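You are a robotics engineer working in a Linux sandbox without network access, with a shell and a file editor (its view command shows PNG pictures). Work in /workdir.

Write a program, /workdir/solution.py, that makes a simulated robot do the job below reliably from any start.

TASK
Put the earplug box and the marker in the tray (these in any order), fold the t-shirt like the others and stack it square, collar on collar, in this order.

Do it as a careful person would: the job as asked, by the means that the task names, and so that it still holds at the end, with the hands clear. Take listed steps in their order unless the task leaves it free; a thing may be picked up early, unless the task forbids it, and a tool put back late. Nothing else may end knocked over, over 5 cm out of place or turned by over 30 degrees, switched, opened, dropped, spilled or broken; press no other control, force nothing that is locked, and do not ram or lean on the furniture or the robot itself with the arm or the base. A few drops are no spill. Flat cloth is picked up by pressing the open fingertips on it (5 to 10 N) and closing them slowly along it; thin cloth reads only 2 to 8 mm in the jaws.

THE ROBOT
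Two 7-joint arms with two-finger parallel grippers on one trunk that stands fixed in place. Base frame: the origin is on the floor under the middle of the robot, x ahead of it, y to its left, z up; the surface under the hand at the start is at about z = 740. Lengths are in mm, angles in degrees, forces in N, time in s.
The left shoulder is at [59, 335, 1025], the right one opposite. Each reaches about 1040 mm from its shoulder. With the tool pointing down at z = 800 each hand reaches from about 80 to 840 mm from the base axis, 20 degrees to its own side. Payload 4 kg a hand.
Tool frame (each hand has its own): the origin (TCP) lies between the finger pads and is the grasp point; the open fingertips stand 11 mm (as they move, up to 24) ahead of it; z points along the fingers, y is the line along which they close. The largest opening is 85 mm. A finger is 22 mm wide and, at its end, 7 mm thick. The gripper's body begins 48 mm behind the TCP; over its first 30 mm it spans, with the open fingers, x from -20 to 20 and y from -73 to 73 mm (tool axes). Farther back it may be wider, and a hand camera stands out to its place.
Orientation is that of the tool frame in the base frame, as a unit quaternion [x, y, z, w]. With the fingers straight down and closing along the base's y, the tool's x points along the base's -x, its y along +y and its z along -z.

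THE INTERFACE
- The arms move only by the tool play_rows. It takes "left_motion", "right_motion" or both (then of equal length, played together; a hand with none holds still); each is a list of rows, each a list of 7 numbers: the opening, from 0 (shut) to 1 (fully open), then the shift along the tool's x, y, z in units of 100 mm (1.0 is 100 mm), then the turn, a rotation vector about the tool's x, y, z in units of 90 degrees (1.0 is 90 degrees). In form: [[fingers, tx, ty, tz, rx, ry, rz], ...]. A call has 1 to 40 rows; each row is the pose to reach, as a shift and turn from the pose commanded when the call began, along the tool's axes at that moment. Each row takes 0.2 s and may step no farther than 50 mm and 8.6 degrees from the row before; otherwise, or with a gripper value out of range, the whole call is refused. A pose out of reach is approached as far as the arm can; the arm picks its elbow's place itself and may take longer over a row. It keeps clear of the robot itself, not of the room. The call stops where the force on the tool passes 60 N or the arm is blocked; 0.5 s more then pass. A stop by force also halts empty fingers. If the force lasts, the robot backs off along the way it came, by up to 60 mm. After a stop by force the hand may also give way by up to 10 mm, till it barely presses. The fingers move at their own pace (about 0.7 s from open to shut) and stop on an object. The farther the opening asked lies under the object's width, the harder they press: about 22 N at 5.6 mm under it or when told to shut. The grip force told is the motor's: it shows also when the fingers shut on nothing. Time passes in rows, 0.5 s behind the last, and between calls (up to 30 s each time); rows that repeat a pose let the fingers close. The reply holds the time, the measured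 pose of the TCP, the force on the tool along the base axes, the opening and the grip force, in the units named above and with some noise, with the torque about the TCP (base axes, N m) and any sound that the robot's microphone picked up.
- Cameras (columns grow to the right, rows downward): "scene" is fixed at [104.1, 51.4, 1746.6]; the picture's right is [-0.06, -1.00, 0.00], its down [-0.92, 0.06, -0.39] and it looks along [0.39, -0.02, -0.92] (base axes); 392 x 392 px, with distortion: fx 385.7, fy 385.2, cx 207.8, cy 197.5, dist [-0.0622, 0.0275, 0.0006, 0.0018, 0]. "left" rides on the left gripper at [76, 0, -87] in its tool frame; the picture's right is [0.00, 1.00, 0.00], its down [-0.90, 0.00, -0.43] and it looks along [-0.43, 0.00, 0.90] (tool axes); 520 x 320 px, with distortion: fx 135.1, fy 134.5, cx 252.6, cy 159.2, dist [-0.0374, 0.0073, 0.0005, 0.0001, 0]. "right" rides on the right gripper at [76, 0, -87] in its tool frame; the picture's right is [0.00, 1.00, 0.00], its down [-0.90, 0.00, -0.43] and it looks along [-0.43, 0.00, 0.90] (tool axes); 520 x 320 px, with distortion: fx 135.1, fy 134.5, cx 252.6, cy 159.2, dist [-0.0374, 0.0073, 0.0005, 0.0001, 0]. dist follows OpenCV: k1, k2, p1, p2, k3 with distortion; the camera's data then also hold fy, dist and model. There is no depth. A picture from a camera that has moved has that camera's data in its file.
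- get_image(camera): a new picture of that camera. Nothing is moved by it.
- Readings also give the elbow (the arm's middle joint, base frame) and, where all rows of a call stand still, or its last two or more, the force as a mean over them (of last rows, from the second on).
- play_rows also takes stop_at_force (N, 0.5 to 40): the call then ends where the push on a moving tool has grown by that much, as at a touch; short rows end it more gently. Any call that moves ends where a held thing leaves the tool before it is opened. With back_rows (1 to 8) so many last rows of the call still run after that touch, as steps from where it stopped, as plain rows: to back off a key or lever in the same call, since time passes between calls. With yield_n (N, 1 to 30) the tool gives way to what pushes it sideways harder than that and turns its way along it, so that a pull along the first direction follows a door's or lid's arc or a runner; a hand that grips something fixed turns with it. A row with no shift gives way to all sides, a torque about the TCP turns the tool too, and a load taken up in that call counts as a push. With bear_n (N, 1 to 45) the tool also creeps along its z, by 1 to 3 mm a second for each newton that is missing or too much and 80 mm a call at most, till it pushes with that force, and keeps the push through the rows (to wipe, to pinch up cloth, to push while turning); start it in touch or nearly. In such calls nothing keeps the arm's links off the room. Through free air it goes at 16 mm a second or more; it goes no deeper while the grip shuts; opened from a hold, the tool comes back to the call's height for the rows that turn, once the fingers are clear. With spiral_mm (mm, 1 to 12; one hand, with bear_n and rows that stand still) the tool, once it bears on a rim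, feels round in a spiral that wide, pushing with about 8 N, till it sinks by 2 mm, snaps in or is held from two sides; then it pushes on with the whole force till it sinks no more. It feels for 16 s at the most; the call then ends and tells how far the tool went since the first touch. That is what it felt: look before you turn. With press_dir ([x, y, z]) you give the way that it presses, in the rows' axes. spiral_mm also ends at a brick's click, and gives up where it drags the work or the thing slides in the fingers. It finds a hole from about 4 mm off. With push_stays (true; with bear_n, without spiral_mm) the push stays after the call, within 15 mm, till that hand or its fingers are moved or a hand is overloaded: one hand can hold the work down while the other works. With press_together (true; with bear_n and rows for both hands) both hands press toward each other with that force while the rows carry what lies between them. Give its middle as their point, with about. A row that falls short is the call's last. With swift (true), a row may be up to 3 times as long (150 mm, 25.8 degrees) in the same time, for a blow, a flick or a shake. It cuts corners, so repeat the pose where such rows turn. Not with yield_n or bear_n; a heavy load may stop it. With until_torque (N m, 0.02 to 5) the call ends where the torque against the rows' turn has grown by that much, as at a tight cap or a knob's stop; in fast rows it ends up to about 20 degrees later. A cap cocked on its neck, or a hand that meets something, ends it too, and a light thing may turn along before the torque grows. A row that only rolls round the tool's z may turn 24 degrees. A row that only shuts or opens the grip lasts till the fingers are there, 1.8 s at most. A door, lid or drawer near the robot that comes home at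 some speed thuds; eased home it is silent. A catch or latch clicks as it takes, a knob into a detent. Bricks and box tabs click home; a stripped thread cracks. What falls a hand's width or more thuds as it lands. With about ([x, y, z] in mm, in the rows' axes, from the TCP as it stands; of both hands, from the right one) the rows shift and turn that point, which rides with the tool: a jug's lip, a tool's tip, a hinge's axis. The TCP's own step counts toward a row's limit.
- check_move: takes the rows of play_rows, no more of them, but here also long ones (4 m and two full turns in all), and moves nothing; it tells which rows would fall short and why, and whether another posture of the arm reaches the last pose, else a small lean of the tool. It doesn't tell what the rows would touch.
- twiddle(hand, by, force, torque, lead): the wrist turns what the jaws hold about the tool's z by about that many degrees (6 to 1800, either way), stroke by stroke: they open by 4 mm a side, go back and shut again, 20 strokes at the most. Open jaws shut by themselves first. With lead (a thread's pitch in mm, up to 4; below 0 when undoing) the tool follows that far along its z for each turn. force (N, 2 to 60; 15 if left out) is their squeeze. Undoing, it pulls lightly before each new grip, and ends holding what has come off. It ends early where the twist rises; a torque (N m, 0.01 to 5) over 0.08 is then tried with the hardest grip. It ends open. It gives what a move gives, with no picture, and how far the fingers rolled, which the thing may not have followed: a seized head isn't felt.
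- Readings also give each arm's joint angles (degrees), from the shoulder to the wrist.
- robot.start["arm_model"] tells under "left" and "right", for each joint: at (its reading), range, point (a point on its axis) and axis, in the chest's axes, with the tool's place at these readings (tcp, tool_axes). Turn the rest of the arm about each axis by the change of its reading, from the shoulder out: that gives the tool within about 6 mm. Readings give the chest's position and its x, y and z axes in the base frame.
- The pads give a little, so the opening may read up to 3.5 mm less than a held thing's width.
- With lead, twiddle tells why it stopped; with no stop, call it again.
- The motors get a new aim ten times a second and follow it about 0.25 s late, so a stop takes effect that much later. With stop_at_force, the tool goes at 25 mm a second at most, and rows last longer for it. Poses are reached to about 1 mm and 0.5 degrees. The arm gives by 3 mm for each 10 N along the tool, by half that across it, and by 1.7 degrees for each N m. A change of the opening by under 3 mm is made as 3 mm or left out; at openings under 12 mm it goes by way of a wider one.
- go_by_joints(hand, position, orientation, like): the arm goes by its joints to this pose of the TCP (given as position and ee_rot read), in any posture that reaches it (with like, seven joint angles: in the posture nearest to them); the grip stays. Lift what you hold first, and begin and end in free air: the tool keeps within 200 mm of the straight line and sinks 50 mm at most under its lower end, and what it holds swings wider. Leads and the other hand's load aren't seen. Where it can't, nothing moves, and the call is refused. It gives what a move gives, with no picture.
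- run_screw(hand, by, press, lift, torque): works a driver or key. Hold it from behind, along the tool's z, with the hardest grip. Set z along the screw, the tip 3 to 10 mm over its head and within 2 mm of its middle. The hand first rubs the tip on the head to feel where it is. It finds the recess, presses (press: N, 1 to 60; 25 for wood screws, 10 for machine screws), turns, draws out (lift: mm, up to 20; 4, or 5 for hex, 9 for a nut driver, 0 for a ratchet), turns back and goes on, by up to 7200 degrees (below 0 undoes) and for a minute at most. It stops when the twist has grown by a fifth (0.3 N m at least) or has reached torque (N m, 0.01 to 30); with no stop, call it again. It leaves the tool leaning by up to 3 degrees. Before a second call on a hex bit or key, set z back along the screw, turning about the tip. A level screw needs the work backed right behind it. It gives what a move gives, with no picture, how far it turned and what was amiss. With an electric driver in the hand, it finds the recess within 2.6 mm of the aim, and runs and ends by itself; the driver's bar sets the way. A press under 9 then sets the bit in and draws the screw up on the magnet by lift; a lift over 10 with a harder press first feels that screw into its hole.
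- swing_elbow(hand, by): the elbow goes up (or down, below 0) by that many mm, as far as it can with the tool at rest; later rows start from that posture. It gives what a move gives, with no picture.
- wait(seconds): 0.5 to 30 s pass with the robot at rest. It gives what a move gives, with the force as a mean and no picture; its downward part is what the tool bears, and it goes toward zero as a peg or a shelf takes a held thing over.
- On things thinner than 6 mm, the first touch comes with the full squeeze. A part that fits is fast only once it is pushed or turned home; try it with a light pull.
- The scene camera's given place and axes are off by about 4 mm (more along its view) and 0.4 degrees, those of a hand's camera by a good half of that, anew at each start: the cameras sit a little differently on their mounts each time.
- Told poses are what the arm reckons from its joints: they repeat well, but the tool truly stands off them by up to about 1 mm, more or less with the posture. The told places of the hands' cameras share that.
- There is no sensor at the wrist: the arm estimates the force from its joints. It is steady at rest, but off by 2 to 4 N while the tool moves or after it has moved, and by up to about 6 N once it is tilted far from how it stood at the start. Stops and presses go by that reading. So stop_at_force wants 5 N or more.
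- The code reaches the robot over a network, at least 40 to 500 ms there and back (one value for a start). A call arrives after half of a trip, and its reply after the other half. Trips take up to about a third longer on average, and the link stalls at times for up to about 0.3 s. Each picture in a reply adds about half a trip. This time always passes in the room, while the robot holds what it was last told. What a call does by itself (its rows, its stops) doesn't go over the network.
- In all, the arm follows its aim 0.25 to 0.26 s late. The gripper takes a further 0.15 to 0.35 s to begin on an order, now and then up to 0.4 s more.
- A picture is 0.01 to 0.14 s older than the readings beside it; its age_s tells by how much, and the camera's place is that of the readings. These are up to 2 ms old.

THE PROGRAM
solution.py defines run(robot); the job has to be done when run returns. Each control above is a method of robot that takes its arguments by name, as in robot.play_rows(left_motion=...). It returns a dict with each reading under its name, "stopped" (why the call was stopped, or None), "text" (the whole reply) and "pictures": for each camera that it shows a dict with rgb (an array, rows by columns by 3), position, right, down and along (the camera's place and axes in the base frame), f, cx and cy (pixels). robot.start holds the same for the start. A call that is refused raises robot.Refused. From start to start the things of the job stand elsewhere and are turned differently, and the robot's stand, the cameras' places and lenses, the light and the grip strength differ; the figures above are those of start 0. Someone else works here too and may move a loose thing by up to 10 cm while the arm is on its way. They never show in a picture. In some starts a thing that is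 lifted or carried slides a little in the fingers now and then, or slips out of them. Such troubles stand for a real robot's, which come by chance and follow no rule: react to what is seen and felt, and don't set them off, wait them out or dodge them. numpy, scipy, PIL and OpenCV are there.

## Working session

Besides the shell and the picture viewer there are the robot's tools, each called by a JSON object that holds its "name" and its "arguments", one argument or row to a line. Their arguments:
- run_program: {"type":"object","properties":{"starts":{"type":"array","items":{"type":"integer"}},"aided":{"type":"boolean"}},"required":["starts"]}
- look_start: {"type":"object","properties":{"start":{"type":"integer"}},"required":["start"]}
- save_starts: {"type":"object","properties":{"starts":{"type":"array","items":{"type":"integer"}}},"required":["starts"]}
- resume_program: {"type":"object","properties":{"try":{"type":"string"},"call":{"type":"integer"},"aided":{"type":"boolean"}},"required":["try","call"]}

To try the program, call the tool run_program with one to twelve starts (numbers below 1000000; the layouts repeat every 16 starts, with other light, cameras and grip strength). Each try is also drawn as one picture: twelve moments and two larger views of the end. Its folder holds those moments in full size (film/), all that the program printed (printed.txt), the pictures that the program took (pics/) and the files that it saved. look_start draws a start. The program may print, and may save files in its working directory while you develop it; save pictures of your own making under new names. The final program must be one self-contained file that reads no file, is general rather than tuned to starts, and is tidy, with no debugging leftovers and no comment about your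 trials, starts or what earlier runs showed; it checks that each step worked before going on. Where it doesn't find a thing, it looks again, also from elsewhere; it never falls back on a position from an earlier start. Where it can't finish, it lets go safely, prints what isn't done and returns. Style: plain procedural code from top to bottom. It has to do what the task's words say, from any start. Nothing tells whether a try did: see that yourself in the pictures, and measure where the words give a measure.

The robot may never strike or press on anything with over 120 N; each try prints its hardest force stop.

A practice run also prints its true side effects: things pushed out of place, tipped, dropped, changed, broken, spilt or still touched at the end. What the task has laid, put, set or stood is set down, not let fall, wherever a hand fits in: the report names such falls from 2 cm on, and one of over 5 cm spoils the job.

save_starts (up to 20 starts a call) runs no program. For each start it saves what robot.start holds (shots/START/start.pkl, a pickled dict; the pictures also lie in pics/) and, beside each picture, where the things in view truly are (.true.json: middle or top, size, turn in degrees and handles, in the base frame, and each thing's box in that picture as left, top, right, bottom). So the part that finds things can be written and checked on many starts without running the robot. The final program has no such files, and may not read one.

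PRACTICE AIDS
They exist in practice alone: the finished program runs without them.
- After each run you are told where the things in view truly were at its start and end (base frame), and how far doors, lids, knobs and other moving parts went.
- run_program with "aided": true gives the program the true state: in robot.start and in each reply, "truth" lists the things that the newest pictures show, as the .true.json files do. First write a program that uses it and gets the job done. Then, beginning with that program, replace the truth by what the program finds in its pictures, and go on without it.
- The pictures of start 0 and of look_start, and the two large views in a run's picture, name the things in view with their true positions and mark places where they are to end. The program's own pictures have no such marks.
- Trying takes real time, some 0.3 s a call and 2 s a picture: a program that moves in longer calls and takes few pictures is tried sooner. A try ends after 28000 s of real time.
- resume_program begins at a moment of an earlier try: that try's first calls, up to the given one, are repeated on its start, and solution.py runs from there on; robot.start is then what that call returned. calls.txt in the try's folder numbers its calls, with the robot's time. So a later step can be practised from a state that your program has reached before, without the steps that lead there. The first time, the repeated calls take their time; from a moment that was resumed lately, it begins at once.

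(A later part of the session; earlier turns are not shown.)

```bash
cd /workdir; ls; ls runs | tail -30; cat dev/lib1.py
```

```text
dev
pics
runs
shots
solution.py
start0
002_start1
003_start1
004_start0
004_start1
005_start1
005_start10
005_start3
005_start4
005_start5
005_start7
005_start8
005_start9
006_start1
006_start10
006_start3
006_start4
006_start5
006_start7
006_start8
006_start9
import time
import numpy as np
import cv2
from scipy.spatial.transform import Rotation as Rot

HANDS = ("left", "right")
SHOULDER = {"left": np.array([59.0, 335.0, 1025.0]), "right": np.array([59.0, -335.0, 1025.0])}
TIP = 23.0
WRIST = 309.5 + TIP
TABLE = 740.0
S = {}


def log(*a):
    with open("log.txt", "a") as f:
        print(*a, file=f)


def unit(deg):
    return np.array([np.cos(np.radians(deg)), np.sin(np.radians(deg))])


def heading(vec):
    return float(np.degrees(np.arctan2(vec[1], vec[0])))


def wrap(deg, centre=0.0, period=360.0):
    return (deg - centre + period / 2) % period - period / 2 + centre


# A hand's state is [x, y, z of the fingertips, heading of the camera side, lean x, lean y, opening in mm].
def state(xy, z, head, lean=(0.0, 0.0), opening=0.0):
    return np.array([xy[0], xy[1], z, head, lean[0], lean[1], opening], float)


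def rotation(s):
    swing = Rot.from_rotvec(np.radians([s[5], -s[4], 0.0]))
    return swing * Rot.from_euler("z", s[3], degrees=True) * Rot.from_quat([1, 0, 0, 0])


def now(hand):
    r = S["last"]
    rot = Rot.from_quat(r[hand + "_ee_rot"])
    z = rot.apply([0, 0, 1])
    lean = z[:2] / max(np.hypot(*z[:2]), 1e-9) * np.degrees(np.arccos(np.clip(-z[2], -1, 1)))
    x = (Rot.from_rotvec(np.radians([lean[1], -lean[0], 0.0])).inv() * rot).apply([1, 0, 0])
    tip = np.array(r[hand + "_position"]) + TIP * z
    return state(tip, tip[2], wrap(heading(x), -50 if hand == "left" else 50), lean, S["opening"][hand])


def lean_for(hand, xy, z, toward=None, least=0.0, span=705.0):
    way = unit(heading(np.array(xy) - SHOULDER[hand][:2]) if toward is None else toward)
    best = None
    for tilt in np.arange(least, 75.0, 1.0):
        t = np.radians(tilt)
        wrist = np.r_[np.array(xy) - WRIST * np.sin(t) * way, z + WRIST * np.cos(t)]
        d = np.linalg.norm(wrist - SHOULDER[hand])
        if best is None or d < best[0]:
            best = (d, tilt)
        if d <= span:
            break
    return best[1] * way


def play(paths, **options):
    n = max(len(p) for p in paths.values())
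    paths = {h: list(p) + [p[-1]] * (n - len(p)) for h, p in paths.items()}
    if "bear_n" not in options:
        paths = line(paths, 47.0, 8.2)
        n = len(next(iter(paths.values())))
    for i in range(0, n, 40):
        motions = {}
        for h, p in paths.items():
            back = Rot.from_quat(S["last"][h + "_ee_rot"]).inv()
            rows = []
            for s in p[i:i + 40]:
                rot = rotation(s)
                shift = back.apply(s[:3] - TIP * rot.apply([0, 0, 1]) - S["last"][h + "_position"])
                rows.append([float(np.clip(s[6] / 85, 0, 1)), *(shift / 100).tolist(), *((back * rot).as_rotvec() / (np.pi / 2)).tolist()])
            motions[h + "_motion"] = rows
            S["opening"][h] = p[i:i + 40][-1][6]
        t = time.time()
        r = S["last"] = S["robot"].play_rows(**motions, **options)
        S["calls"] += 1
        log("#%d t=%.1f real %.0f n=%d" % (S["calls"], r["time_s"], time.time() - t, len(rows)), r["stopped"] or "", *["| %s %s e%s F%s w%.1f" % (h[0], np.round(now(h)[:6]).astype(int).tolist(), np.round(now(h)[:3] - paths[h][i:i+40][-1][:3]).astype(int).tolist(), np.round(r[h + "_wrist_force"]).astype(int).tolist(), r[h + "_gripper_width"]) for h in paths])
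        for ln in r["text"].split("\n"):
            if not ln.startswith(("time_s", "left_", "right_", "chest", "left joints", "right joints", "stopped", "truth")) and ln.strip(): log("     !!", ln[:300], r["left_joint angles"], r["right_joint angles"])
        if r["stopped"]:
            break
    return r


def line(ways, step=45.0, turn=8.0):
    cur = {h: now(h) for h in ways}
    out = {h: [] for h in ways}
    for k in range(max(len(w) for w in ways.values())):
        nxt = {h: np.array(w[min(k, len(w) - 1)], float) for h, w in ways.items()}
        n = 1
        for h in ways:
            d = nxt[h] - cur[h]
            angle = np.hypot(abs(d[3]), np.linalg.norm(d[4:6])) + 0.3 * min(abs(d[3]), np.linalg.norm(d[4:6]))
            n = max(n, int(np.ceil(np.linalg.norm(d[:3]) / step)), int(np.ceil(angle / turn)))
        for h in ways:
            out[h] += [cur[h] + (nxt[h] - cur[h]) * i / n for i in range(1, n + 1)]
        cur = nxt
    return out


def move(ways, step=45.0, turn=8.0, **options):
    return play(line(ways, step, turn), **options)


def changed(s, dxy=(0, 0), dz=0.0, z=None, opening=None):
    s = np.array(s, float)
    s[:2] += dxy
    s[2] = s[2] + dz if z is None else z
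    s[6] = s[6] if opening is None else opening
    return s


def snap(*cams, name=None):
    out = []
    for c in cams:
        r = S["robot"].get_image(camera=c)
        if name:
            import json
            p = r["pictures"][c]
            cv2.imwrite(name + "_" + c + ".png", p["rgb"][:, :, ::-1])
            json.dump({**{k: (v.tolist() if isinstance(v, np.ndarray) else v) for k, v in p.items() if k != "rgb"}, "joints": {h: S["last"][h + "_joint angles"] for h in HANDS}, "opening": S["opening"]}, open(name + "_" + c + ".json", "w"))
        S["calls"] += 1
        out.append(r["pictures"][c])
        for t in r.get("truth", []):
            S["truth"][t["name"] if t["name"] != "folded red t-shirt" or t["centre"][2] > 760 else "lower"] = t
    t = S["truth"].get("red t-shirt")
    if t: log("#%d   truth" % S["calls"], {k: v for k, v in t.items() if k not in ("name", "box")})
    return out


def begin(robot):
    S.update(robot=robot, last=robot.start, calls=0, truth={t["name"]: t for t in robot.start.get("truth", [])})
    S["opening"] = {h: robot.start[h + "_gripper_width"] if robot.start[h + "_grasp_force"] < 5 else 0.0 for h in HANDS}
    log("wall clock", time.time())


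def touch_z(s, thick=2.0):
    return TABLE + thick + 11 * np.sin(np.radians(np.linalg.norm(s[4:6])))


def pinch(grips, force=7.0, rows=7):
    """grips: hand -> (state with open fingers just over the cloth, shift of the middle while they shut)"""
    paths = {}
    for h, (s, shift) in grips.items():
        s = changed(now(h), opening=s[6])
        paths[h] = [s] * 2 + [changed(s, np.array(shift) * f, opening=s[6] * (1 - f)) for f in np.r_[np.linspace(0, 1, rows + 1)[1:], 1, 1]]
    return play(paths, bear_n=force)


FP = {0: [507.5, 194.4, 1018.4], 1: [418.2, 191.4, 1077.8], 2: [463.4, 284.4, 1056.9], 3: [489.1, 239.2, 1020.0], 4: [499.2, 213.5, 979.1], 5: [486.7, 242.1, 1009.6], 6: [417.5, 192.4, 1076.2], 7: [498.9, 215.7, 1012.5], 8: [510.0, 184.9, 1021.7], 9: [489.4, 235.5, 1055.1], 10: [491.9, 231.4, 1038.4], 11: [487.7, 240.2, 1016.9], 12: [514.5, 174.1, 1026.9], 13: [525.5, 286.3, 985.8], 14: [512.9, 180.0, 976.9], 15: [480.6, 253.1, 1015.5]}

def which(robot):
    return min(FP, key=lambda i: np.linalg.norm(np.array(FP[i]) - robot.start["left_position"]))

def small_things():
    T = S["truth"]
    tray = T["tray"]; c = np.array(tray["centre"][:2]); along = wrap(tray["yaw"] + 90, 0, 180)
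    for name, off, opening, grip_head, width in (("earplug box", 23, 75, T["earplug box"]["yaw"] + 90, 55), ("marker", -22, 40, T["marker"]["yaw"], 18)):
        xy = np.array(T[name]["centre"][:2])
        head = wrap(grip_head, -120, 180)
        s = state(xy, 743, head, opening=opening)
        move({"left": [changed(s, z=850), changed(s, z=790), s]})
        play({"left": [changed(s, opening=0)]})
        h2 = wrap(along + (90 if width == 55 else 0), -120, 180)
        e = state(c + off * unit(along + 90), 749, h2)
        move({"left": [changed(s, z=790, opening=0), changed(e, z=790), e]}, step=30)
        play({"left": [changed(e, opening=width + 10)]})
        move({"left": [changed(e, z=850, opening=width + 10)]})
```

```bash
cd /workdir; cat dev/e4.py; cat dev/show.py; cat dev/vis.py
```

```text
def fold_arc(s, e, height, n, power=1.5):
    out = []
    for f in np.linspace(0, 1, n + 1)[1:]:
        phi = np.pi * f
        r = (abs(np.cos(phi)) ** power + abs(np.sin(phi)) ** power) ** (-1 / power)
        p = s + (e - s) * (1 - r * np.cos(phi)) / 2
        p[2] += height * r * np.sin(phi)
        out.append(p)
    return out


def take(grips, **kw):
    move({h: [changed(s, dz=90), changed(s, dz=25), s] for h, (s, _) in grips.items()})
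    return pinch(grips, **kw)


def release(ends, way, opening=24, stroke=40):
    ends = {h: changed(e, opening=opening) for h, e in ends.items()}
    play({h: [e] for h, e in ends.items()})
    move({h: [changed(e, way[h] * stroke), changed(e, way[h] * (stroke + 10), dz=40), changed(e, way[h] * (stroke + 10), dz=100)] for h, e in ends.items()}, step=25)


def side_fold(o, axis, side, P, drag=0.0, half=140.0):
    u, v = unit(axis), unit(axis + 90) * side
    at = lambda a, b: o + a * u + b * v
    far_hand, hem_hand = HANDS if side > 0 else HANDS[::-1]
    cuff = np.array([131.0, 83.0]) / 155.08
    normal = np.array([-cuff[1], cuff[0]])
    inset = 28; opening = inset + 5
    g2 = np.array([526.0, 385.0]) - P["cuff"] * cuff - inset * normal
    g = g2 + opening / 2 * normal
    head = axis + side * 32.4
    far = state(at(*g), 0, head, lean_for(far_hand, at(*g), 750, head), opening)
    far[2] = touch_z(far) + 2
    inset = P["inset"]; opening = inset + P["out"]
    h2 = np.array([P["hem_u"], 249 - inset]); h1 = h2 + [0, opening / 2]
    hem = state(at(*h1), 0, axis, lean_for(hem_hand, at(*h1), 750, axis, span=726), opening)
    hem[2] = touch_z(hem) + 2
    starts = {far_hand: state(at(*g2), far[2], far[3], far[4:6]), hem_hand: state(at(*h2), hem[2], hem[3], hem[4:6])}
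    if side > 0:
        take({far_hand: (far, at(*g2) - at(*g)), hem_hand: (hem, at(*h2) - at(*h1))}, rows=6)
    else:
        take({hem_hand: (hem, at(*h2) - at(*h1))}, rows=6)
        starts[hem_hand] = state(at(*h2) - 4 * v, 760, axis, 30 * v)
        move({hem_hand: [changed(now(hem_hand), z=756), starts[hem_hand]]})
        move({far_hand: [changed(far, z=900)]})
        take({far_hand: (far, at(*g2) - at(*g))}, rows=6)
    paths = {}
    for h, (a, b) in ((far_hand, g2), (hem_hand, h2)):
        L = b - half
        s = starts[h]
        land = at(a + (P["fwd"] if drag else 0), half - L + 8 + drag)
        e = state(land, TABLE + 12, axis, (P["back"] if side > 0 else 30) * v) if h == hem_hand else state(land, TABLE + 20, axis - side * 32, lean_for(h, land, 760))
        pre = []
        if drag:
            end = changed(s, (drag - 15) * v + P["fwd"] * u, z=TABLE + 55)
            end[4:6] = s[4:6] * 0.7
            for f in np.linspace(0, 1, 11)[1:]:
                p = s + (end - s) * f; p[2] = s[2] + (end[2] - s[2]) * min(1, 2.5 * f)
                pre.append(p)
            s = changed(end, 15 * v, z=s[2])
        arc = fold_arc(s, e, 0.8 * L, 20)
        if drag:
            for i, p in enumerate(arc[:9]):
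                p[2] = max(p[2], TABLE + 55)
            arc = arc[2:]
        paths[h] = pre + arc
    play(paths)
    snap(far_hand, hem_hand, name="held%d" % side)
    release({h: p[-1] for h, p in paths.items()}, {hem_hand: -v, far_hand: -(v * normal[1] - u * normal[0])})


def survey(xy, name, axis=9):
    xy = np.array(xy) - 10 * unit(axis + 90)
    move({"left": [changed(now("left"), z=900), state((400, 280), 930, -20, (0, 0), 85)], "right": [changed(now("right"), z=900)]})
    move({"right": [state(xy, 1010, axis + 90, lean_for("right", xy, 1010, axis), 85)]})
    snap("right", "scene", name=name)


def half_fold(o, axis, P):
    u, v = unit(axis), unit(axis + 90)
    c = np.array(S["truth"]["red t-shirt"]["corners"])[:, :2]
    c = c[np.argsort((c - o) @ u)[:2]]
    c = c[np.argsort(-(c - o) @ v)]
    inset = P["inset2"]; opening = inset + P["out2"]
    G = {}
    for h, p, sg in zip(HANDS, c, (1, -1)):
        p = p - min(0, (p - o) @ u) * u
        G[h] = state(p - sg * P["side2"] * v + (inset - opening / 2) * u, TABLE + 8, axis - 90 * sg, (0, 0), opening)
    take({h: (s, opening / 2 * u) for h, s in G.items()}, rows=6)
    snap("left", "right", name="pinchh")
    ways = {}
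    for h, s in G.items():
        s = changed(s, opening / 2 * u, opening=0)
        ways[h] = [changed(s, -20 * u, dz=60), changed(s, -60 * u, dz=200), changed(s, -100 * u, dz=280)]
    move(ways, step=35)
    snap("scene", "right", name="pulled")
    neck = np.array(S["truth"]["red t-shirt"]["neck"][:2])
    for h, s in G.items():
        s = changed(s, opening / 2 * u, opening=0)
        d = (neck - s[:2]) @ u - 8 - inset
        e = changed(s, d * u, z=TABLE + 22)
        ways[h] = [changed(e, -300 * u, z=TABLE + 280), changed(e, -170 * u, z=TABLE + 210), changed(e, -60 * u, z=TABLE + 100), changed(e, -15 * u, z=TABLE + 45), e]
    move(ways, step=35)
    snap("left", "right", name="heldh")
    release({h: w[-1] for h, w in ways.items()}, {h: u for h in HANDS})


def packet(axis):
    u, v = unit(axis), unit(axis + 90)
    c = np.array(S["truth"]["red t-shirt"]["corners"])[:, :2]
    a, b = np.sort(c @ u), np.sort(c @ v)
    return u, v, a[:2].mean(), a[2:].mean(), b[:2].mean(), b[2:].mean()


def pile():
    t = S["truth"]["folded red t-shirt"]
    pa = t["yaw"] + 90
    return np.array(t["centre"][:2]), pa, unit(pa), unit(pa + 90)


def edge_grip(edge, inward, head, lean=(0, 0), inset=45, out=8):
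    s = state(edge + (inset - out) / 2 * inward, 0, head, np.array(lean) + 7 * inward, inset + out)
    s[2] = touch_z(s, 6) + 6
    return s, (inset + out) / 2 * inward


def final_look():
    pc, pa, pu, pv = pile()
    xy = pc + 130 * pv - 60 * pu
    move({"right": [changed(now("right"), z=930), state(xy, 1020, pa + 90, lean_for("right", xy, 1020, least=10), 85)]})
    snap("right", "scene", name="end")


def page_flip(axis, P):
    u, v, a0, a1, b0, b1 = packet(axis)
    pc, pa, pu, pv = pile()
    s, sh = edge_grip((a0 + a1) / 2 * u + b1 * v, -v, axis, 25 * u)
    move({"right": [changed(s, z=900)]})
    take({"right": (s, sh)}, rows=8, force=8)
    snap("right", name="pinchp")
    s = changed(s, sh, opening=0); s[4:6] = 25 * u
    L = b1 - b0 - 45
    move({"right": [changed(s, -30 * v, dz=70), changed(s, -0.7 * L * v, dz=L), changed(s, -L * v, z=779 + L + 50)]}, step=35)
    snap("scene", "left", name="hang")
    land = pc - (143 - 45) * pv
    e = state(land, 779 + 22, pa, lean_for("right", land, 800, pa - 20))
    a = state(land + (L + P["lead"]) * pv, 779 + L + 10, pa, 25 * pu)
    move({"right": [a, changed(a, -20 * pv, z=779 + L - 25), changed((a + e) / 2, dz=-10), e]}, step=30)
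    snap("right", name="heldp")
    release({"right": e}, {"right": -pv}, 40, 25)


def spin(axis, P):
    u, v, a0, a1, b0, b1 = packet(axis)
    pc, pa, pu, pv = pile()
    sg = P["end"]
    s, sh = edge_grip((a1 - 5 if sg > 0 else a0) * u + (b0 + b1) / 2 * v, -sg * u, axis + 90)
    move({"right": [changed(s, z=900)]})
    take({"right": (s, sh)}, rows=8, force=8)
    snap("right", name="pinchp")
    s = changed(s, sh, opening=0); s[4:6] = 0
    L = a1 - a0 - 45
    top = state((480, -330), 779 + L + 30, axis + 80, (15, 0))
    move({"right": [changed(s, -sg * 30 * u, dz=70), changed(s, -sg * 0.5 * L * u - 60 * v, dz=L * 0.8), top]}, step=35)
    snap("scene", "left", name="hang")
    land = pc + sg * (180 - 45) * pu
    e = state(land, 779 + 22, pa - 90, lean_for("right", land, 800, least=0 if sg > 0 else 30, toward=None if sg > 0 else pa))
    xy = land - sg * (L + (P["lead"] if sg > 0 else 0)) * pu
    a = state(xy, 779 + L + 15, pa - 90, lean_for("right", xy, 779 + L + 15, least=15))
    move({"right": [state((480, -500), a[2] + 15, pa - 60, (15, -5)), a, changed(a, sg * 20 * pu, z=779 + L - 25), changed((a + e) / 2, dz=-10), e]}, step=30)
    snap("right", name="heldp")
    release({"right": e}, {"right": sg * pu}, 40, 25)


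def flip_drag(axis, P):
    u, v, a0, a1, b0, b1 = packet(axis)
    pc, pa, pu, pv = pile()
    G = {"left": edge_grip((a1 - 45) * u + b1 * v, -v, axis), "right": edge_grip((a0 + 35) * u + b1 * v, -v, axis)}
    move({"right": [changed(G["right"][0], z=900)]})
    take(G, rows=8, force=8)
    snap("left", "right", name="pinchp")
    L = b1 - b0 - 45
    ways = {}
    for h, (s, sh) in G.items():
        s = changed(s, sh, opening=0); s[4:6] = 0
        e = changed(s, -(L + 60) * v, z=TABLE + 22); e[4:6] = lean_for(h, e[:2], 760)
        ways[h] = [changed(s, -20 * v, dz=60), changed(s, -60 * v, dz=L * 0.8), changed(s, -30 * v, z=TABLE + L + 15), changed(s, -60 * v, z=TABLE + L - 20), changed((changed(s, -50 * v, z=TABLE + L) + e) / 2, dz=0), e]
    move(ways, step=30)
    snap("left", "right", name="heldf")
    release({h: w[-1] for h, w in ways.items()}, {h: -v for h in HANDS}, 40, 30)
    survey((a0 + a1) / 2 * u + (b1 - 45 - 60 - 100) * v, "f4")
    u, v, a0, a1, b0, b1 = packet(axis)
    s, sh = edge_grip((a0 + a1) / 2 * u + b0 * v, v, axis, 20 * u)
    move({"right": [changed(s, z=900)]})
    take({"right": (s, sh)}, rows=8, force=8)
    s = changed(s, sh, opening=0); s[4:6] = 20 * u
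    land = pc - (143 - 45) * pv
    e = state(land, 779 + 22, pa, lean_for("right", land, 800, pa - 20))
    lift = P["lift"]
    a = state(land + 400 * pv, TABLE + 40, pa, 20 * pu)
    b = state(land + 260 * pv, TABLE + lift, pa, 20 * pu)
    move({"right": [changed(s, -20 * v, dz=25), a, b, changed((b + e) / 2, z=TABLE + lift * 0.8)]}, step=30)
    snap("scene", "left", name="hang")
    move({"right": [e]}, step=25)
    snap("right", name="heldp")
    release({"right": e}, {"right": -pv}, 40, 25)


BASE = dict(inset=33, out=4, cuff=45, hem_u=20, back=0, fwd=8, out2=2, inset2=36, side2=24, lead=20, end=1, lift=120, how=page_flip)
VARIANTS = {1: {}, 3: dict(lead=120, out=-2, side2=35), 4: dict(how=spin, inset=30, cuff=38), 5: dict(how=spin, lead=90, back=30, out2=-4, inset2=42), 7: dict(how=spin, end=-1, hem_u=28),
            8: dict(how=flip_drag, inset=36, out=0), 9: dict(how=flip_drag, lift=200, back=30, inset2=42), 10: dict(how=flip_drag, lift=80, cuff=52)}


def run(robot):
    try:
        main(robot)
    except Exception:
        import traceback
        log(traceback.format_exc())
        print("crash")


def main(robot):
    begin(robot)
    P = {**BASE, **VARIANTS[which(robot)]}
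    log(P)
    c = np.array(S["truth"]["red t-shirt"]["own_corners"])[:, :2]
    o = (c[0] + c[1]) / 2
    axis = heading(c[1] - c[0]) - 90
    small_things()
    move({"right": [state((520, -480), 1030, 130, (0, 0), 85), state((560, -560), 1030, 90, (10, -10), 85)]})
    snap("right", name="pile")
    move({"right": [state((400, -200), 900, 9, (0, 0), 85)], "left": [state((600, 200), 900, 20, (0, 0), 85)]})
    side_fold(o, axis, 1, P, drag=200)
    survey(o + 350 * unit(axis) + 130 * unit(axis + 90), "f1")
    c = np.array(S["truth"]["red t-shirt"]["own_corners"])[:, :2]
    axis2 = heading(c[3] - c[0]) + np.degrees(np.arctan2(362 - 249, 549))
    o2 = c[0] + 249 * unit(axis2 + 90)
    log("frame", axis, axis2, o, o2, (o2 - o) @ unit(axis), (o2 - o) @ unit(axis + 90))
    move({"right": [state((620, -620), 920, -20, (15, -10), 85)], "left": [state((380, -50), 880, 0, (0, 0), 85)]})
    side_fold(o2, axis2, -1, P)
    survey(o2 + 350 * unit(axis2), "f2")
    half_fold(o2, axis2, P)
    survey(o2 + 250 * unit(axis2), "f3")
    P["how"](axis2, P)
    final_look()
    log("wall clock", time.time())
import sys,glob,os; sys.path.insert(0,'/workdir/dev')
from vis import *
# usage: show.py run cols item...   item = 041_scene (raw) or o:039_left (top-down), f:03 film
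run=glob.glob('/workdir/runs/'+sys.argv[1])[0]; cols=int(sys.argv[2]); ims=[]
box=dict(x0=230,x1=1080,y0=-750,y1=250,s=1.6)
z=746
def find(n):
    g=glob.glob(f'{run}/**/{n}.png',recursive=True)
    return g[0] if g else '/workdir/shots/0/pics/000_scene.png'
for it in sys.argv[3:]:
    if it.startswith('box='):
        v=[float(a) for a in it[4:].split(',')]; box=dict(zip(('x0','x1','y0','y1','s'),v)); continue
    if it.startswith('z='): z=float(it[2:]); continue
    if it.startswith('run='): run=glob.glob('/workdir/runs/'+it[4:])[0]; continue
    if it.startswith('o:'): im=ortho(load(find(it[2:])),z=z,**box)
    elif it.startswith('f:'): im=cv2.imread(glob.glob(f'{run}/film/{it[2:]}*')[0])
    else: im=cv2.imread(find(it))
    cv2.putText(im,run.split('_')[-1]+' '+it,(5,im.shape[0]-6),0,.45,(255,255,255)); ims.append(im)
H=max(i.shape[0] for i in ims);W=max(i.shape[1] for i in ims)
ims=[cv2.resize(i,None,fx=min(H/i.shape[0],W/i.shape[1]),fy=min(H/i.shape[0],W/i.shape[1]),interpolation=cv2.INTER_CUBIC)[:H,:W] for i in ims]
ims=[np.pad(i,((0,H-i.shape[0]),(0,W-i.shape[1]),(0,0))) for i in ims]
while len(ims)%cols: ims.append(ims[0]*0)
cv2.imwrite('/tmp/s.png',np.vstack([np.hstack(ims[r:r+cols]) for r in range(0,len(ims),cols)]))
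import numpy as np, cv2, json, pickle
def load(path):
    d=json.load(open(path.replace('.png','.json')))
    d={k:(np.array(v) if isinstance(v,list) else v) for k,v in d.items()}
    d['rgb']=cv2.imread(path)[:,:,::-1].copy()
    return d
def project(p,P):
    Q=P-p['position']
    z=Q@p['along']; zz=np.maximum(z,1e-3)
    x=Q@p['right']/zz; y=Q@p['down']/zz
    k1,k2,p1,p2,k3=p['dist']; r2=x*x+y*y
    g=1+k1*r2+k2*r2*r2+k3*r2**3
    xd=x*g+2*p1*x*y+p2*(r2+2*x*x); yd=y*g+p1*(r2+2*y*y)+2*p2*x*y
    u=p['f']*xd+p['cx']; v=p['fy']*yd+p['cy']
    bad=(z<1)|(r2>6)
    return np.where(bad,-99,u),np.where(bad,-99,v)
def ortho(p,z=742,x0=150,x1=1200,y0=-1150,y1=550,s=1.5,grid=True):
    xs=np.arange(x1,x0,-s); ys=np.arange(y1,y0,-s)
    X,Y=np.meshgrid(xs,ys,indexing='ij')
    u,v=project(p,np.stack([X,Y,np.full_like(X,z,dtype=float)],-1))
    im=cv2.remap(p['rgb'][:,:,::-1].copy(),u.astype('f4'),v.astype('f4'),cv2.INTER_CUBIC)
    if grid:
        for x in range(int(np.ceil(x0/100))*100,int(x1),100):
            r=int((x1-x)/s); im[r:r+1,::4]=(0,255,255); cv2.putText(im,str(x),(0,r),0,0.4,(0,255,255))
        for y in range(int(np.ceil(y0/100))*100,int(y1),100):
            c=int((y1-y)/s); im[::4,c:c+1]=(0,255,255); cv2.putText(im,str(y),(c,12),0,0.4,(0,255,255))
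    return im
```

```bash
cd /workdir; python3 dev/show.py 006_start1 4 box=230,1050,-450,350,2.0 $(for s in 1 3 4 5 7 8 9 10; do echo run=006_start$s o:f2_right; done); cp /tmp/s.png /tmp/s1.png;  python3 dev/show.py 006_start1 4 box=230,1050,-450,350,2.0 $(for s in 1 3 4 5 7 8 9 10; do echo run=006_start$s o:f3_right; done); cp /tmp/s.png /tmp/s2.png; cat runs/006_start3/log.txt | cut -c1-330
```

```text
wall clock 1798252298.4222014
{'inset': 33, 'out': -2, 'cuff': 45, 'hem_u': 20, 'back': 0, 'fwd': 8, 'out2': 2, 'inset2': 36, 'side2': 35, 'lead': 120, 'end': 1, 'lift': 120, 'how': <function page_flip at 0x7f9e95d49260>}
#1 t=2.4 real 3 n=9  | l [377, 118, 743, -143, 0, 0] e[0, 0, 0] F[-1, 1, 0] w74.4
#2 t=3.7 real 1 n=1  | l [377, 118, 744, -143, 0, 0] e[0, 0, 1] F[-1, 1, 4] w53.9
#3 t=6.9 real 5 n=13  | l [408, 272, 748, -74, 0, 0] e[-1, 1, -1] F[-1, 1, 1] w53.9
#4 t=8.2 real 2 n=1  | l [409, 271, 749, -74, 0, 0] e[0, 0, 0] F[-1, 0, 1] w64.8
#5 t=9.3 real 1 n=3  | l [409, 271, 851, -74, 0, 0] e[0, 0, 1] F[-1, 0, -1] w64.8
#6 t=13.5 real 4 n=18  | l [509, 136, 742, -183, 0, 0] e[-1, 0, -1] F[-1, 1, -1] w41.9
#7 t=14.8 real 2 n=1  | l [510, 136, 744, -182, 0, 0] e[0, 0, 1] F[-1, 0, 2] w17.7
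#8 t=17.3 real 4 n=9  | l [421, 228, 748, -164, 0, 0] e[0, 1, -1] F[-1, 1, -1] w17.7
#9 t=18.6 real 1 n=1  | l [421, 228, 750, -164, 0, 0] e[0, 0, 1] F[-1, 1, -2] w28.5
#10 t=19.8 real 2 n=3  | l [421, 229, 850, -164, 0, 0] e[0, 1, 0] F[-1, 1, 0] w28.5
#11 t=23.0 real 3 n=13  | r [560, -560, 1030, 90, 10, -10] e[0, 0, 0] F[0, 2, -1] w85.2
#12   truth {'centre': [694.0, -223.0, 742.0], 'corners': [[292.0, -35.0, 742.0], [370.0, -526.0, 742.0], [923.0, -563.0, 742.0], [806.0, 171.0, 742.0]], 'top_z': 746.0, 'own_corners': [[370.0, -526.0, 742.0], [292.0, -35.0, 742.0], [817.0, 163.0, 741.0], [930.0, -552.0, 741.0]], 'lies_open': 1.0, 'neck': [1003.0, -174.0, 742.0]
#13 t=28.5 real 6 n=24  | r [402, -199, 899, 9, 0, 0] e[2, 1, -1] F[1, -2, 0] w85.2 | l [601, 201, 900, 20, 0, 0] e[1, 1, 0] F[-2, 1, -1] w83.1
#14 t=30.8 real 7 n=8  | l [765, 143, 747, 41, 8, 6] e[1, 0, 1] F[0, 0, 1] w33.5 | r [314, -49, 744, 9, 0, 0] e[-1, 0, 0] F[0, -1, 1] w31.6
#15 t=33.4 real 52 n=10  | l [777, 132, 744, 41, 8, 6] e[2, 1, -3] F[-3, 3, 7] w1.6 | r [317, -62, 743, 9, 0, 0] e[1, 2, -1] F[0, 1, 8] w4.7
#16 t=39.7 real 237 n=28  | l [811, -51, 753, -23, 23, -12] e[-1, 0, -7] F[-1, 0, 0] w1.6 | r [315, -9, 750, 9, 0, 0] e[-1, -2, -2] F[1, -1, 2] w4.0
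#18   truth {'centre': [667.0, -85.0, 744.0], 'corners': [[281.0, 49.0, 749.0], [333.0, -347.0, 742.0], [882.0, -397.0, 742.0], [927.0, 148.0, 746.0]], 'top_z': 781.0, 'own_corners': [[333.0, -347.0, 742.0], [297.0, -6.0, 747.0], [811.0, -23.0, 772.0], [889.0, -386.0, 741.0]], 'lies_open': 0.83, 'neck': [969.0, -9.0, 742.0]}
#19 t=41.2 real 21 n=1  | l [812, -52, 760, -23, 23, -12] e[0, 0, 0] F[0, 1, -1] w23.6 | r [316, -7, 751, 9, 0, 0] e[0, 0, -1] F[1, -1, -1] w23.9
#20 t=43.2 real 19 n=7  | l [793, -97, 859, -23, 23, -12] e[0, 0, -1] F[1, 0, 0] w23.6 | r [323, -57, 853, 9, 0, 0] e[0, 0, 1] F[2, 0, 2] w23.9
#21 t=47.0 real 5 n=15  | l [400, 280, 930, -20, 0, 0] e[0, 0, 0] F[0, 0, 1] w84.9 | r [324, -57, 900, 9, 0, 0] e[0, 0, 0] F[1, 1, -2] w23.9
#22 t=50.2 real 4 n=12  | r [658, -107, 1010, 99, 2, 0] e[0, 0, 0] F[0, 1, 0] w85.2
#24   truth {'centre': [667.0, -85.0, 744.0], 'corners': [[281.0, 51.0, 747.0], [332.0, -346.0, 742.0], [882.0, -397.0, 742.0], [927.0, 148.0, 746.0]], 'top_z': 774.0, 'own_corners': [[332.0, -346.0, 742.0], [302.0, -36.0, 758.0], [806.0, -21.0, 772.0], [889.0, -386.0, 741.0]], 'lies_open': 0.83, 'neck': [969.0, -9.0, 742.0]}
frame 9.026549219034607 7.523142481595978 [ 331.  -280.5] [299.399267   -99.14337722] -2.755957480774715 184.06856235862568
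#25 t=54.2 real 4 n=16  | r [619, -622, 921, -20, 15, -10] e[-1, -2, 1] F[0, 0, 0] w85.2 | l [381, -50, 880, 0, 0, 0] e[1, 0, 0] F[0, 0, 1] w84.9
#26 t=57.1 real 7 n=10  | l [350, -327, 746, 7, 0, 0] e[0, -1, 2] F[0, 0, 1] w31.3
#27 t=59.7 real 32 n=10  | l [348, -314, 743, 8, 0, -1] e[1, -3, -3] F[0, -1, 6] w5.3
#28 t=61.6 real 41 n=5  | l [346, -304, 754, 7, 4, -29] e[-1, 3, -6] F[-1, 0, 0] w4.7
#29 t=64.6 real 72 n=8  | r [836, -384, 902, -25, 14, -6] e[0, -1, 2] F[0, 1, 0] w32.9
#30 t=67.0 real 50 n=5  | r [836, -382, 746, -25, 14, -6] e[0, 1, -1] F[1, -1, 0] w32.5
#31 t=69.5 real 46 n=10  | r [846, -369, 746, -25, 14, -7] e[3, -2, 0] F[1, -4, 7] w2.5
#32 t=74.1 real 75 n=20  | r [790, 17, 756, 39, 18, 9] e[-2, 2, -4] F[-1, -2, 0] w2.5 | l [328, -169, 752, 7, 4, -30] e[-1, -1, 0] F[-1, 1, 0] w4.3
#34   truth {'centre': [659.0, -43.0, 747.0], 'corners': [[280.0, 48.0, 747.0], [317.0, -239.0, 754.0], [960.0, -146.0, 743.0], [927.0, 147.0, 746.0]], 'top_z': 782.0, 'own_corners': [[309.0, -176.0, 751.0], [302.0, -39.0, 758.0], [804.0, -12.0, 757.0], [824.0, 25.0, 774.0]], 'lies_open': 0.58, 'neck': [968.0, -11.0, 742.0]}
#35 t=75.7 real 16 n=1  | r [791, 15, 759, 40, 18, 8] e[0, 0, -1] F[-1, -2, -1] w24.5 | l [329, -167, 753, 7, 4, -30] e[1, 0, 1] F[-1, 1, 0] w24.5
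#36 t=77.7 real 19 n=7  | r [758, 54, 860, 40, 18, 9] e[-1, 0, 0] F[2, 0, -1] w24.5 | l [321, -119, 852, 8, 4, -29] e[-1, 0, 0] F[-1, -1, 0] w24.5
#37 t=80.8 real 4 n=12  | l [400, 280, 928, -20, 0, 0] e[0, 0, -2] F[0, 0, -1] w84.9 | r [759, 54, 900, 40, 18, 9] e[1, 0, 0] F[0, -1, 0] w24.5
#38 t=83.2 real 4 n=9  | r [649, -63, 1011, 99, 4, 1] e[1, 0, 1] F[1, 0, 2] w85.2
#40   truth {'centre': [658.0, -39.0, 747.0], 'corners': [[282.0, 48.0, 747.0], [308.0, -213.0, 751.0], [959.0, -147.0, 743.0], [927.0, 146.0, 746.0]], 'top_z': 781.0, 'own_corners': [[306.0, -129.0, 760.0], [304.0, -38.0, 758.0], [804.0, -16.0, 760.0], [825.0, 20.0, 776.0]], 'lies_open': 0.57, 'neck': [967.0, -12.0, 742.0]}
#41 t=86.7 real 9 n=12  | l [304, 15, 749, -82, 0, 0] e[1, 0, 1] F[-1, 0, 2] w37.5 | r [325, -178, 749, 97, 0, 0] e[-1, -3, 1] F[1, 0, 2] w38.1
#42 t=89.8 real 43 n=10  | l [323, 17, 744, -83, 0, 0] e[0, 0, -4] F[-2, 0, 7] w4.0 | r [344, -175, 745, 97, 0, -1] e[0, 0, -4] F[-2, -2, 6] w6.5
#44   truth {'centre': [658.0, -39.0, 747.0], 'corners': [[296.0, 34.0, 749.0], [321.0, -201.0, 751.0], [959.0, -147.0, 743.0], [927.0, 146.0, 746.0]], 'top_z': 781.0, 'own_corners': [[316.0, -145.0, 761.0], [307.0, -23.0, 766.0], [804.0, -16.0, 760.0], [825.0, 20.0, 776.0]], 'lies_open': 0.56, 'neck': [967.0, -12.0, 742.0]}
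#45 t=92.8 real 38 n=10  | l [225, 5, 1026, -82, 0, 0] e[2, 0, -2] F[-1, 0, -1] w4.0 | r [247, -187, 1025, 98, 0, 0] e[0, -2, -3] F[1, 0, 0] w5.6
#47   truth {'centre': [457.0, -68.0, 805.0], 'corners': [[198.0, 14.0, 1023.0], [201.0, -200.0, 1005.0], [731.0, -185.0, 743.0], [710.0, 109.0, 747.0]], 'top_z': 1044.0, 'own_corners': [[218.0, -148.0, 1039.0], [212.0, -39.0, 1044.0], [580.0, -49.0, 760.0], [602.0, -14.0, 775.0]], 'lies_open': 0.47, 'neck': [745.0, -50.0, 742.0
#48 t=97.6 real 62 n=19  | l [684, 67, 761, -82, 0, 0] e[-1, 1, -1] F[-2, 0, 0] w4.0 | r [711, -125, 761, 97, 0, 0] e[0, -1, -1] F[-2, -1, 0] w5.9
#50   truth {'centre': [565.0, -54.0, 753.0], 'corners': [[398.0, 69.0, 767.0], [435.0, -217.0, 745.0], [733.0, -185.0, 742.0], [711.0, 109.0, 744.0]], 'top_z': 801.0, 'own_corners': [[694.0, -81.0, 783.0], [686.0, 27.0, 791.0], [590.0, -49.0, 761.0], [621.0, -11.0, 753.0]], 'lies_open': 0.3, 'neck': [745.0, -50.0, 742.0]}
#51 t=99.1 real 17 n=1  | l [686, 66, 763, -82, 0, 0] e[0, 0, 1] F[-2, 1, 0] w23.9 | r [710, -125, 763, 97, 0, 0] e[-1, -1, 1] F[-1, -2, 0] w23.9
#52 t=101.1 real 22 n=7  | l [735, 72, 822, -82, 0, 0] e[1, 0, -40] F[1, 0, 1] w23.9 | r [758, -118, 802, 98, 1, 0] e[-2, 0, -60] F[1, 0, 0] w23.9
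     !! right hand out of reach, approached as far as the arm can: row 5 (row 5: joint 4 at its end (1 is at the shoulder); short by 20.0 mm and 0.0 degrees) [21.0, 78.3, 8.7, 3.3, -8.6, 98.5, 62.0] [16.0, 80.1, -24.3, 4.5, 24.0, 95.2, 79.9]
#53 t=103.6 real 4 n=12  | l [734, 72, 847, -82, 1, 0] e[334, -208, -83] F[0, 1, 0] w23.9 | r [757, -118, 824, 98, 1, 0] e[-1, 0, -76] F[0, 2, 1] w23.9
     !! right hand out of reach, approached as far as the arm can: row 1 (row 1: joint 4 at its end (1 is at the shoulder); short by 11.0 mm and 0.0 degrees) [21.2, 76.8, 16.7, 1.8, -16.3, 101.0, 61.8] [16.6, 79.7, -24.1, 1.2, 23.9, 98.4, 80.6]
#54 t=106.1 real 3 n=7  | r [548, -76, 1010, 99, 0, 0] e[-1, 0, 0] F[2, 0, 0] w85.2
#56   truth {'centre': [565.0, -54.0, 752.0], 'corners': [[396.0, 69.0, 766.0], [435.0, -217.0, 745.0], [733.0, -185.0, 742.0], [711.0, 109.0, 744.0]], 'top_z': 794.0, 'own_corners': [[732.0, -72.0, 748.0], [715.0, 25.0, 746.0], [589.0, -49.0, 761.0], [620.0, -11.0, 753.0]], 'lies_open': 0.3, 'neck': [745.0, -50.0, 742.0]}
#57 t=108.6 real 2 n=13  | r [551, -1, 953, 53, 13, -2] e[-2, -72, 53] F[0, -1, 0] w67.9
     !! right hand out of reach, approached as far as the arm can: row 7 (row 7: the arm would meet the other arm; short by 5.0 mm and 3.0 degrees) [21.1, 77.1, 16.6, 1.2, -16.4, 101.5, 61.7] [30.9, 35.3, -14.7, 73.0, 20.4, 65.4, 2.8]
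#58 t=109.9 real 1 n=10  | r [551, -1, 953, 53, 13, -2] e[-2, -72, 197] F[0, -1, 0] w53.3
     !! right hand out of reach, approached as far as the arm can: row 1 (row 1: the arm would meet the other arm; short by 19.0 mm and 7.0 degrees) [21.1, 77.1, 16.6, 1.2, -16.4, 101.5, 61.7] [30.9, 35.3, -14.7, 73.0, 20.4, 65.4, 2.8]
#59 t=112.9 real 4 n=12  | r [557, -28, 939, 53, 13, -2] e[3, -1, -15] F[-1, 0, 1] w0.0
#60   truth {'centre': [565.0, -54.0, 752.0], 'corners': [[396.0, 69.0, 766.0], [435.0, -217.0, 745.0], [733.0, -185.0, 742.0], [711.0, 109.0, 744.0]], 'top_z': 794.0, 'own_corners': [[732.0, -72.0, 748.0], [715.0, 25.0, 746.0], [589.0, -49.0, 761.0], [620.0, -11.0, 753.0]], 'lies_open': 0.3, 'neck': [745.0, -50.0, 742.0]}
#61 t=117.7 real 5 n=17  | r [588, -200, 1075, 7, 25, 3] e[0, 0, 0] F[1, 0, -1] w0.0
#63   truth {'centre': [565.0, -54.0, 752.0], 'corners': [[396.0, 69.0, 766.0], [435.0, -217.0, 745.0], [733.0, -185.0, 742.0], [711.0, 109.0, 744.0]], 'top_z': 794.0, 'own_corners': [[732.0, -72.0, 748.0], [715.0, 25.0, 746.0], [589.0, -49.0, 761.0], [620.0, -11.0, 753.0]], 'lies_open': 0.3, 'neck': [745.0, -50.0, 742.0]}
#64 t=124.1 real 7 n=27  | r [685, -831, 802, 8, 19, -4] e[-2, -1, 1] F[1, 2, 1] w0.0
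#65   truth {'centre': [565.0, -54.0, 752.0], 'corners': [[396.0, 69.0, 766.0], [435.0, -217.0, 745.0], [733.0, -185.0, 742.0], [711.0, 109.0, 744.0]], 'top_z': 794.0, 'own_corners': [[732.0, -72.0, 748.0], [715.0, 25.0, 746.0], [589.0, -49.0, 761.0], [620.0, -11.0, 753.0]], 'lies_open': 0.3, 'neck': [745.0, -50.0, 742.0]}
#66 t=125.5 real 1 n=1  | r [688, -830, 801, 8, 20, -4] e[1, 0, 0] F[1, 1, 0] w40.0
#67 t=127.5 real 2 n=7  | r [690, -863, 841, 8, 20, -5] e[-2, 2, -60] F[0, 0, -1] w40.0
     !! right hand out of reach, approached as far as the arm can: row 5 (row 5: joint 4 at its end (1 is at the shoulder); short by 20.0 mm and 0.0 degrees) [21.1, 77.1, 16.9, 1.2, -16.6, 101.5, 61.7] [-44.5, 79.1, 4.9, 1.9, -15.7, 81.6, 52.5]
#68 t=130.1 real 3 n=14  | r [688, -862, 863, 8, 20, -5] e[93, -249, -157] F[0, 0, -1] w40.0
     !! right hand out of reach, approached as far as the arm can: row 1 (row 1: joint 4 at its end (1 is at the shoulder); short by 23.0 mm and 0.0 degrees) [21.1, 77.1, 16.9, 1.2, -16.6, 101.5, 61.7] [-44.5, 77.5, 7.6, 1.7, -18.3, 83.0, 52.2]
#70   truth {'centre': [565.0, -54.0, 752.0], 'corners': [[396.0, 69.0, 766.0], [435.0, -217.0, 745.0], [733.0, -185.0, 742.0], [711.0, 109.0, 744.0]], 'top_z': 794.0, 'own_corners': [[732.0, -72.0, 748.0], [715.0, 25.0, 746.0], [589.0, -49.0, 761.0], [620.0, -11.0, 753.0]], 'lies_open': 0.3, 'neck': [745.0, -50.0, 742.0]}
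wall clock 1798253313.8114097
```

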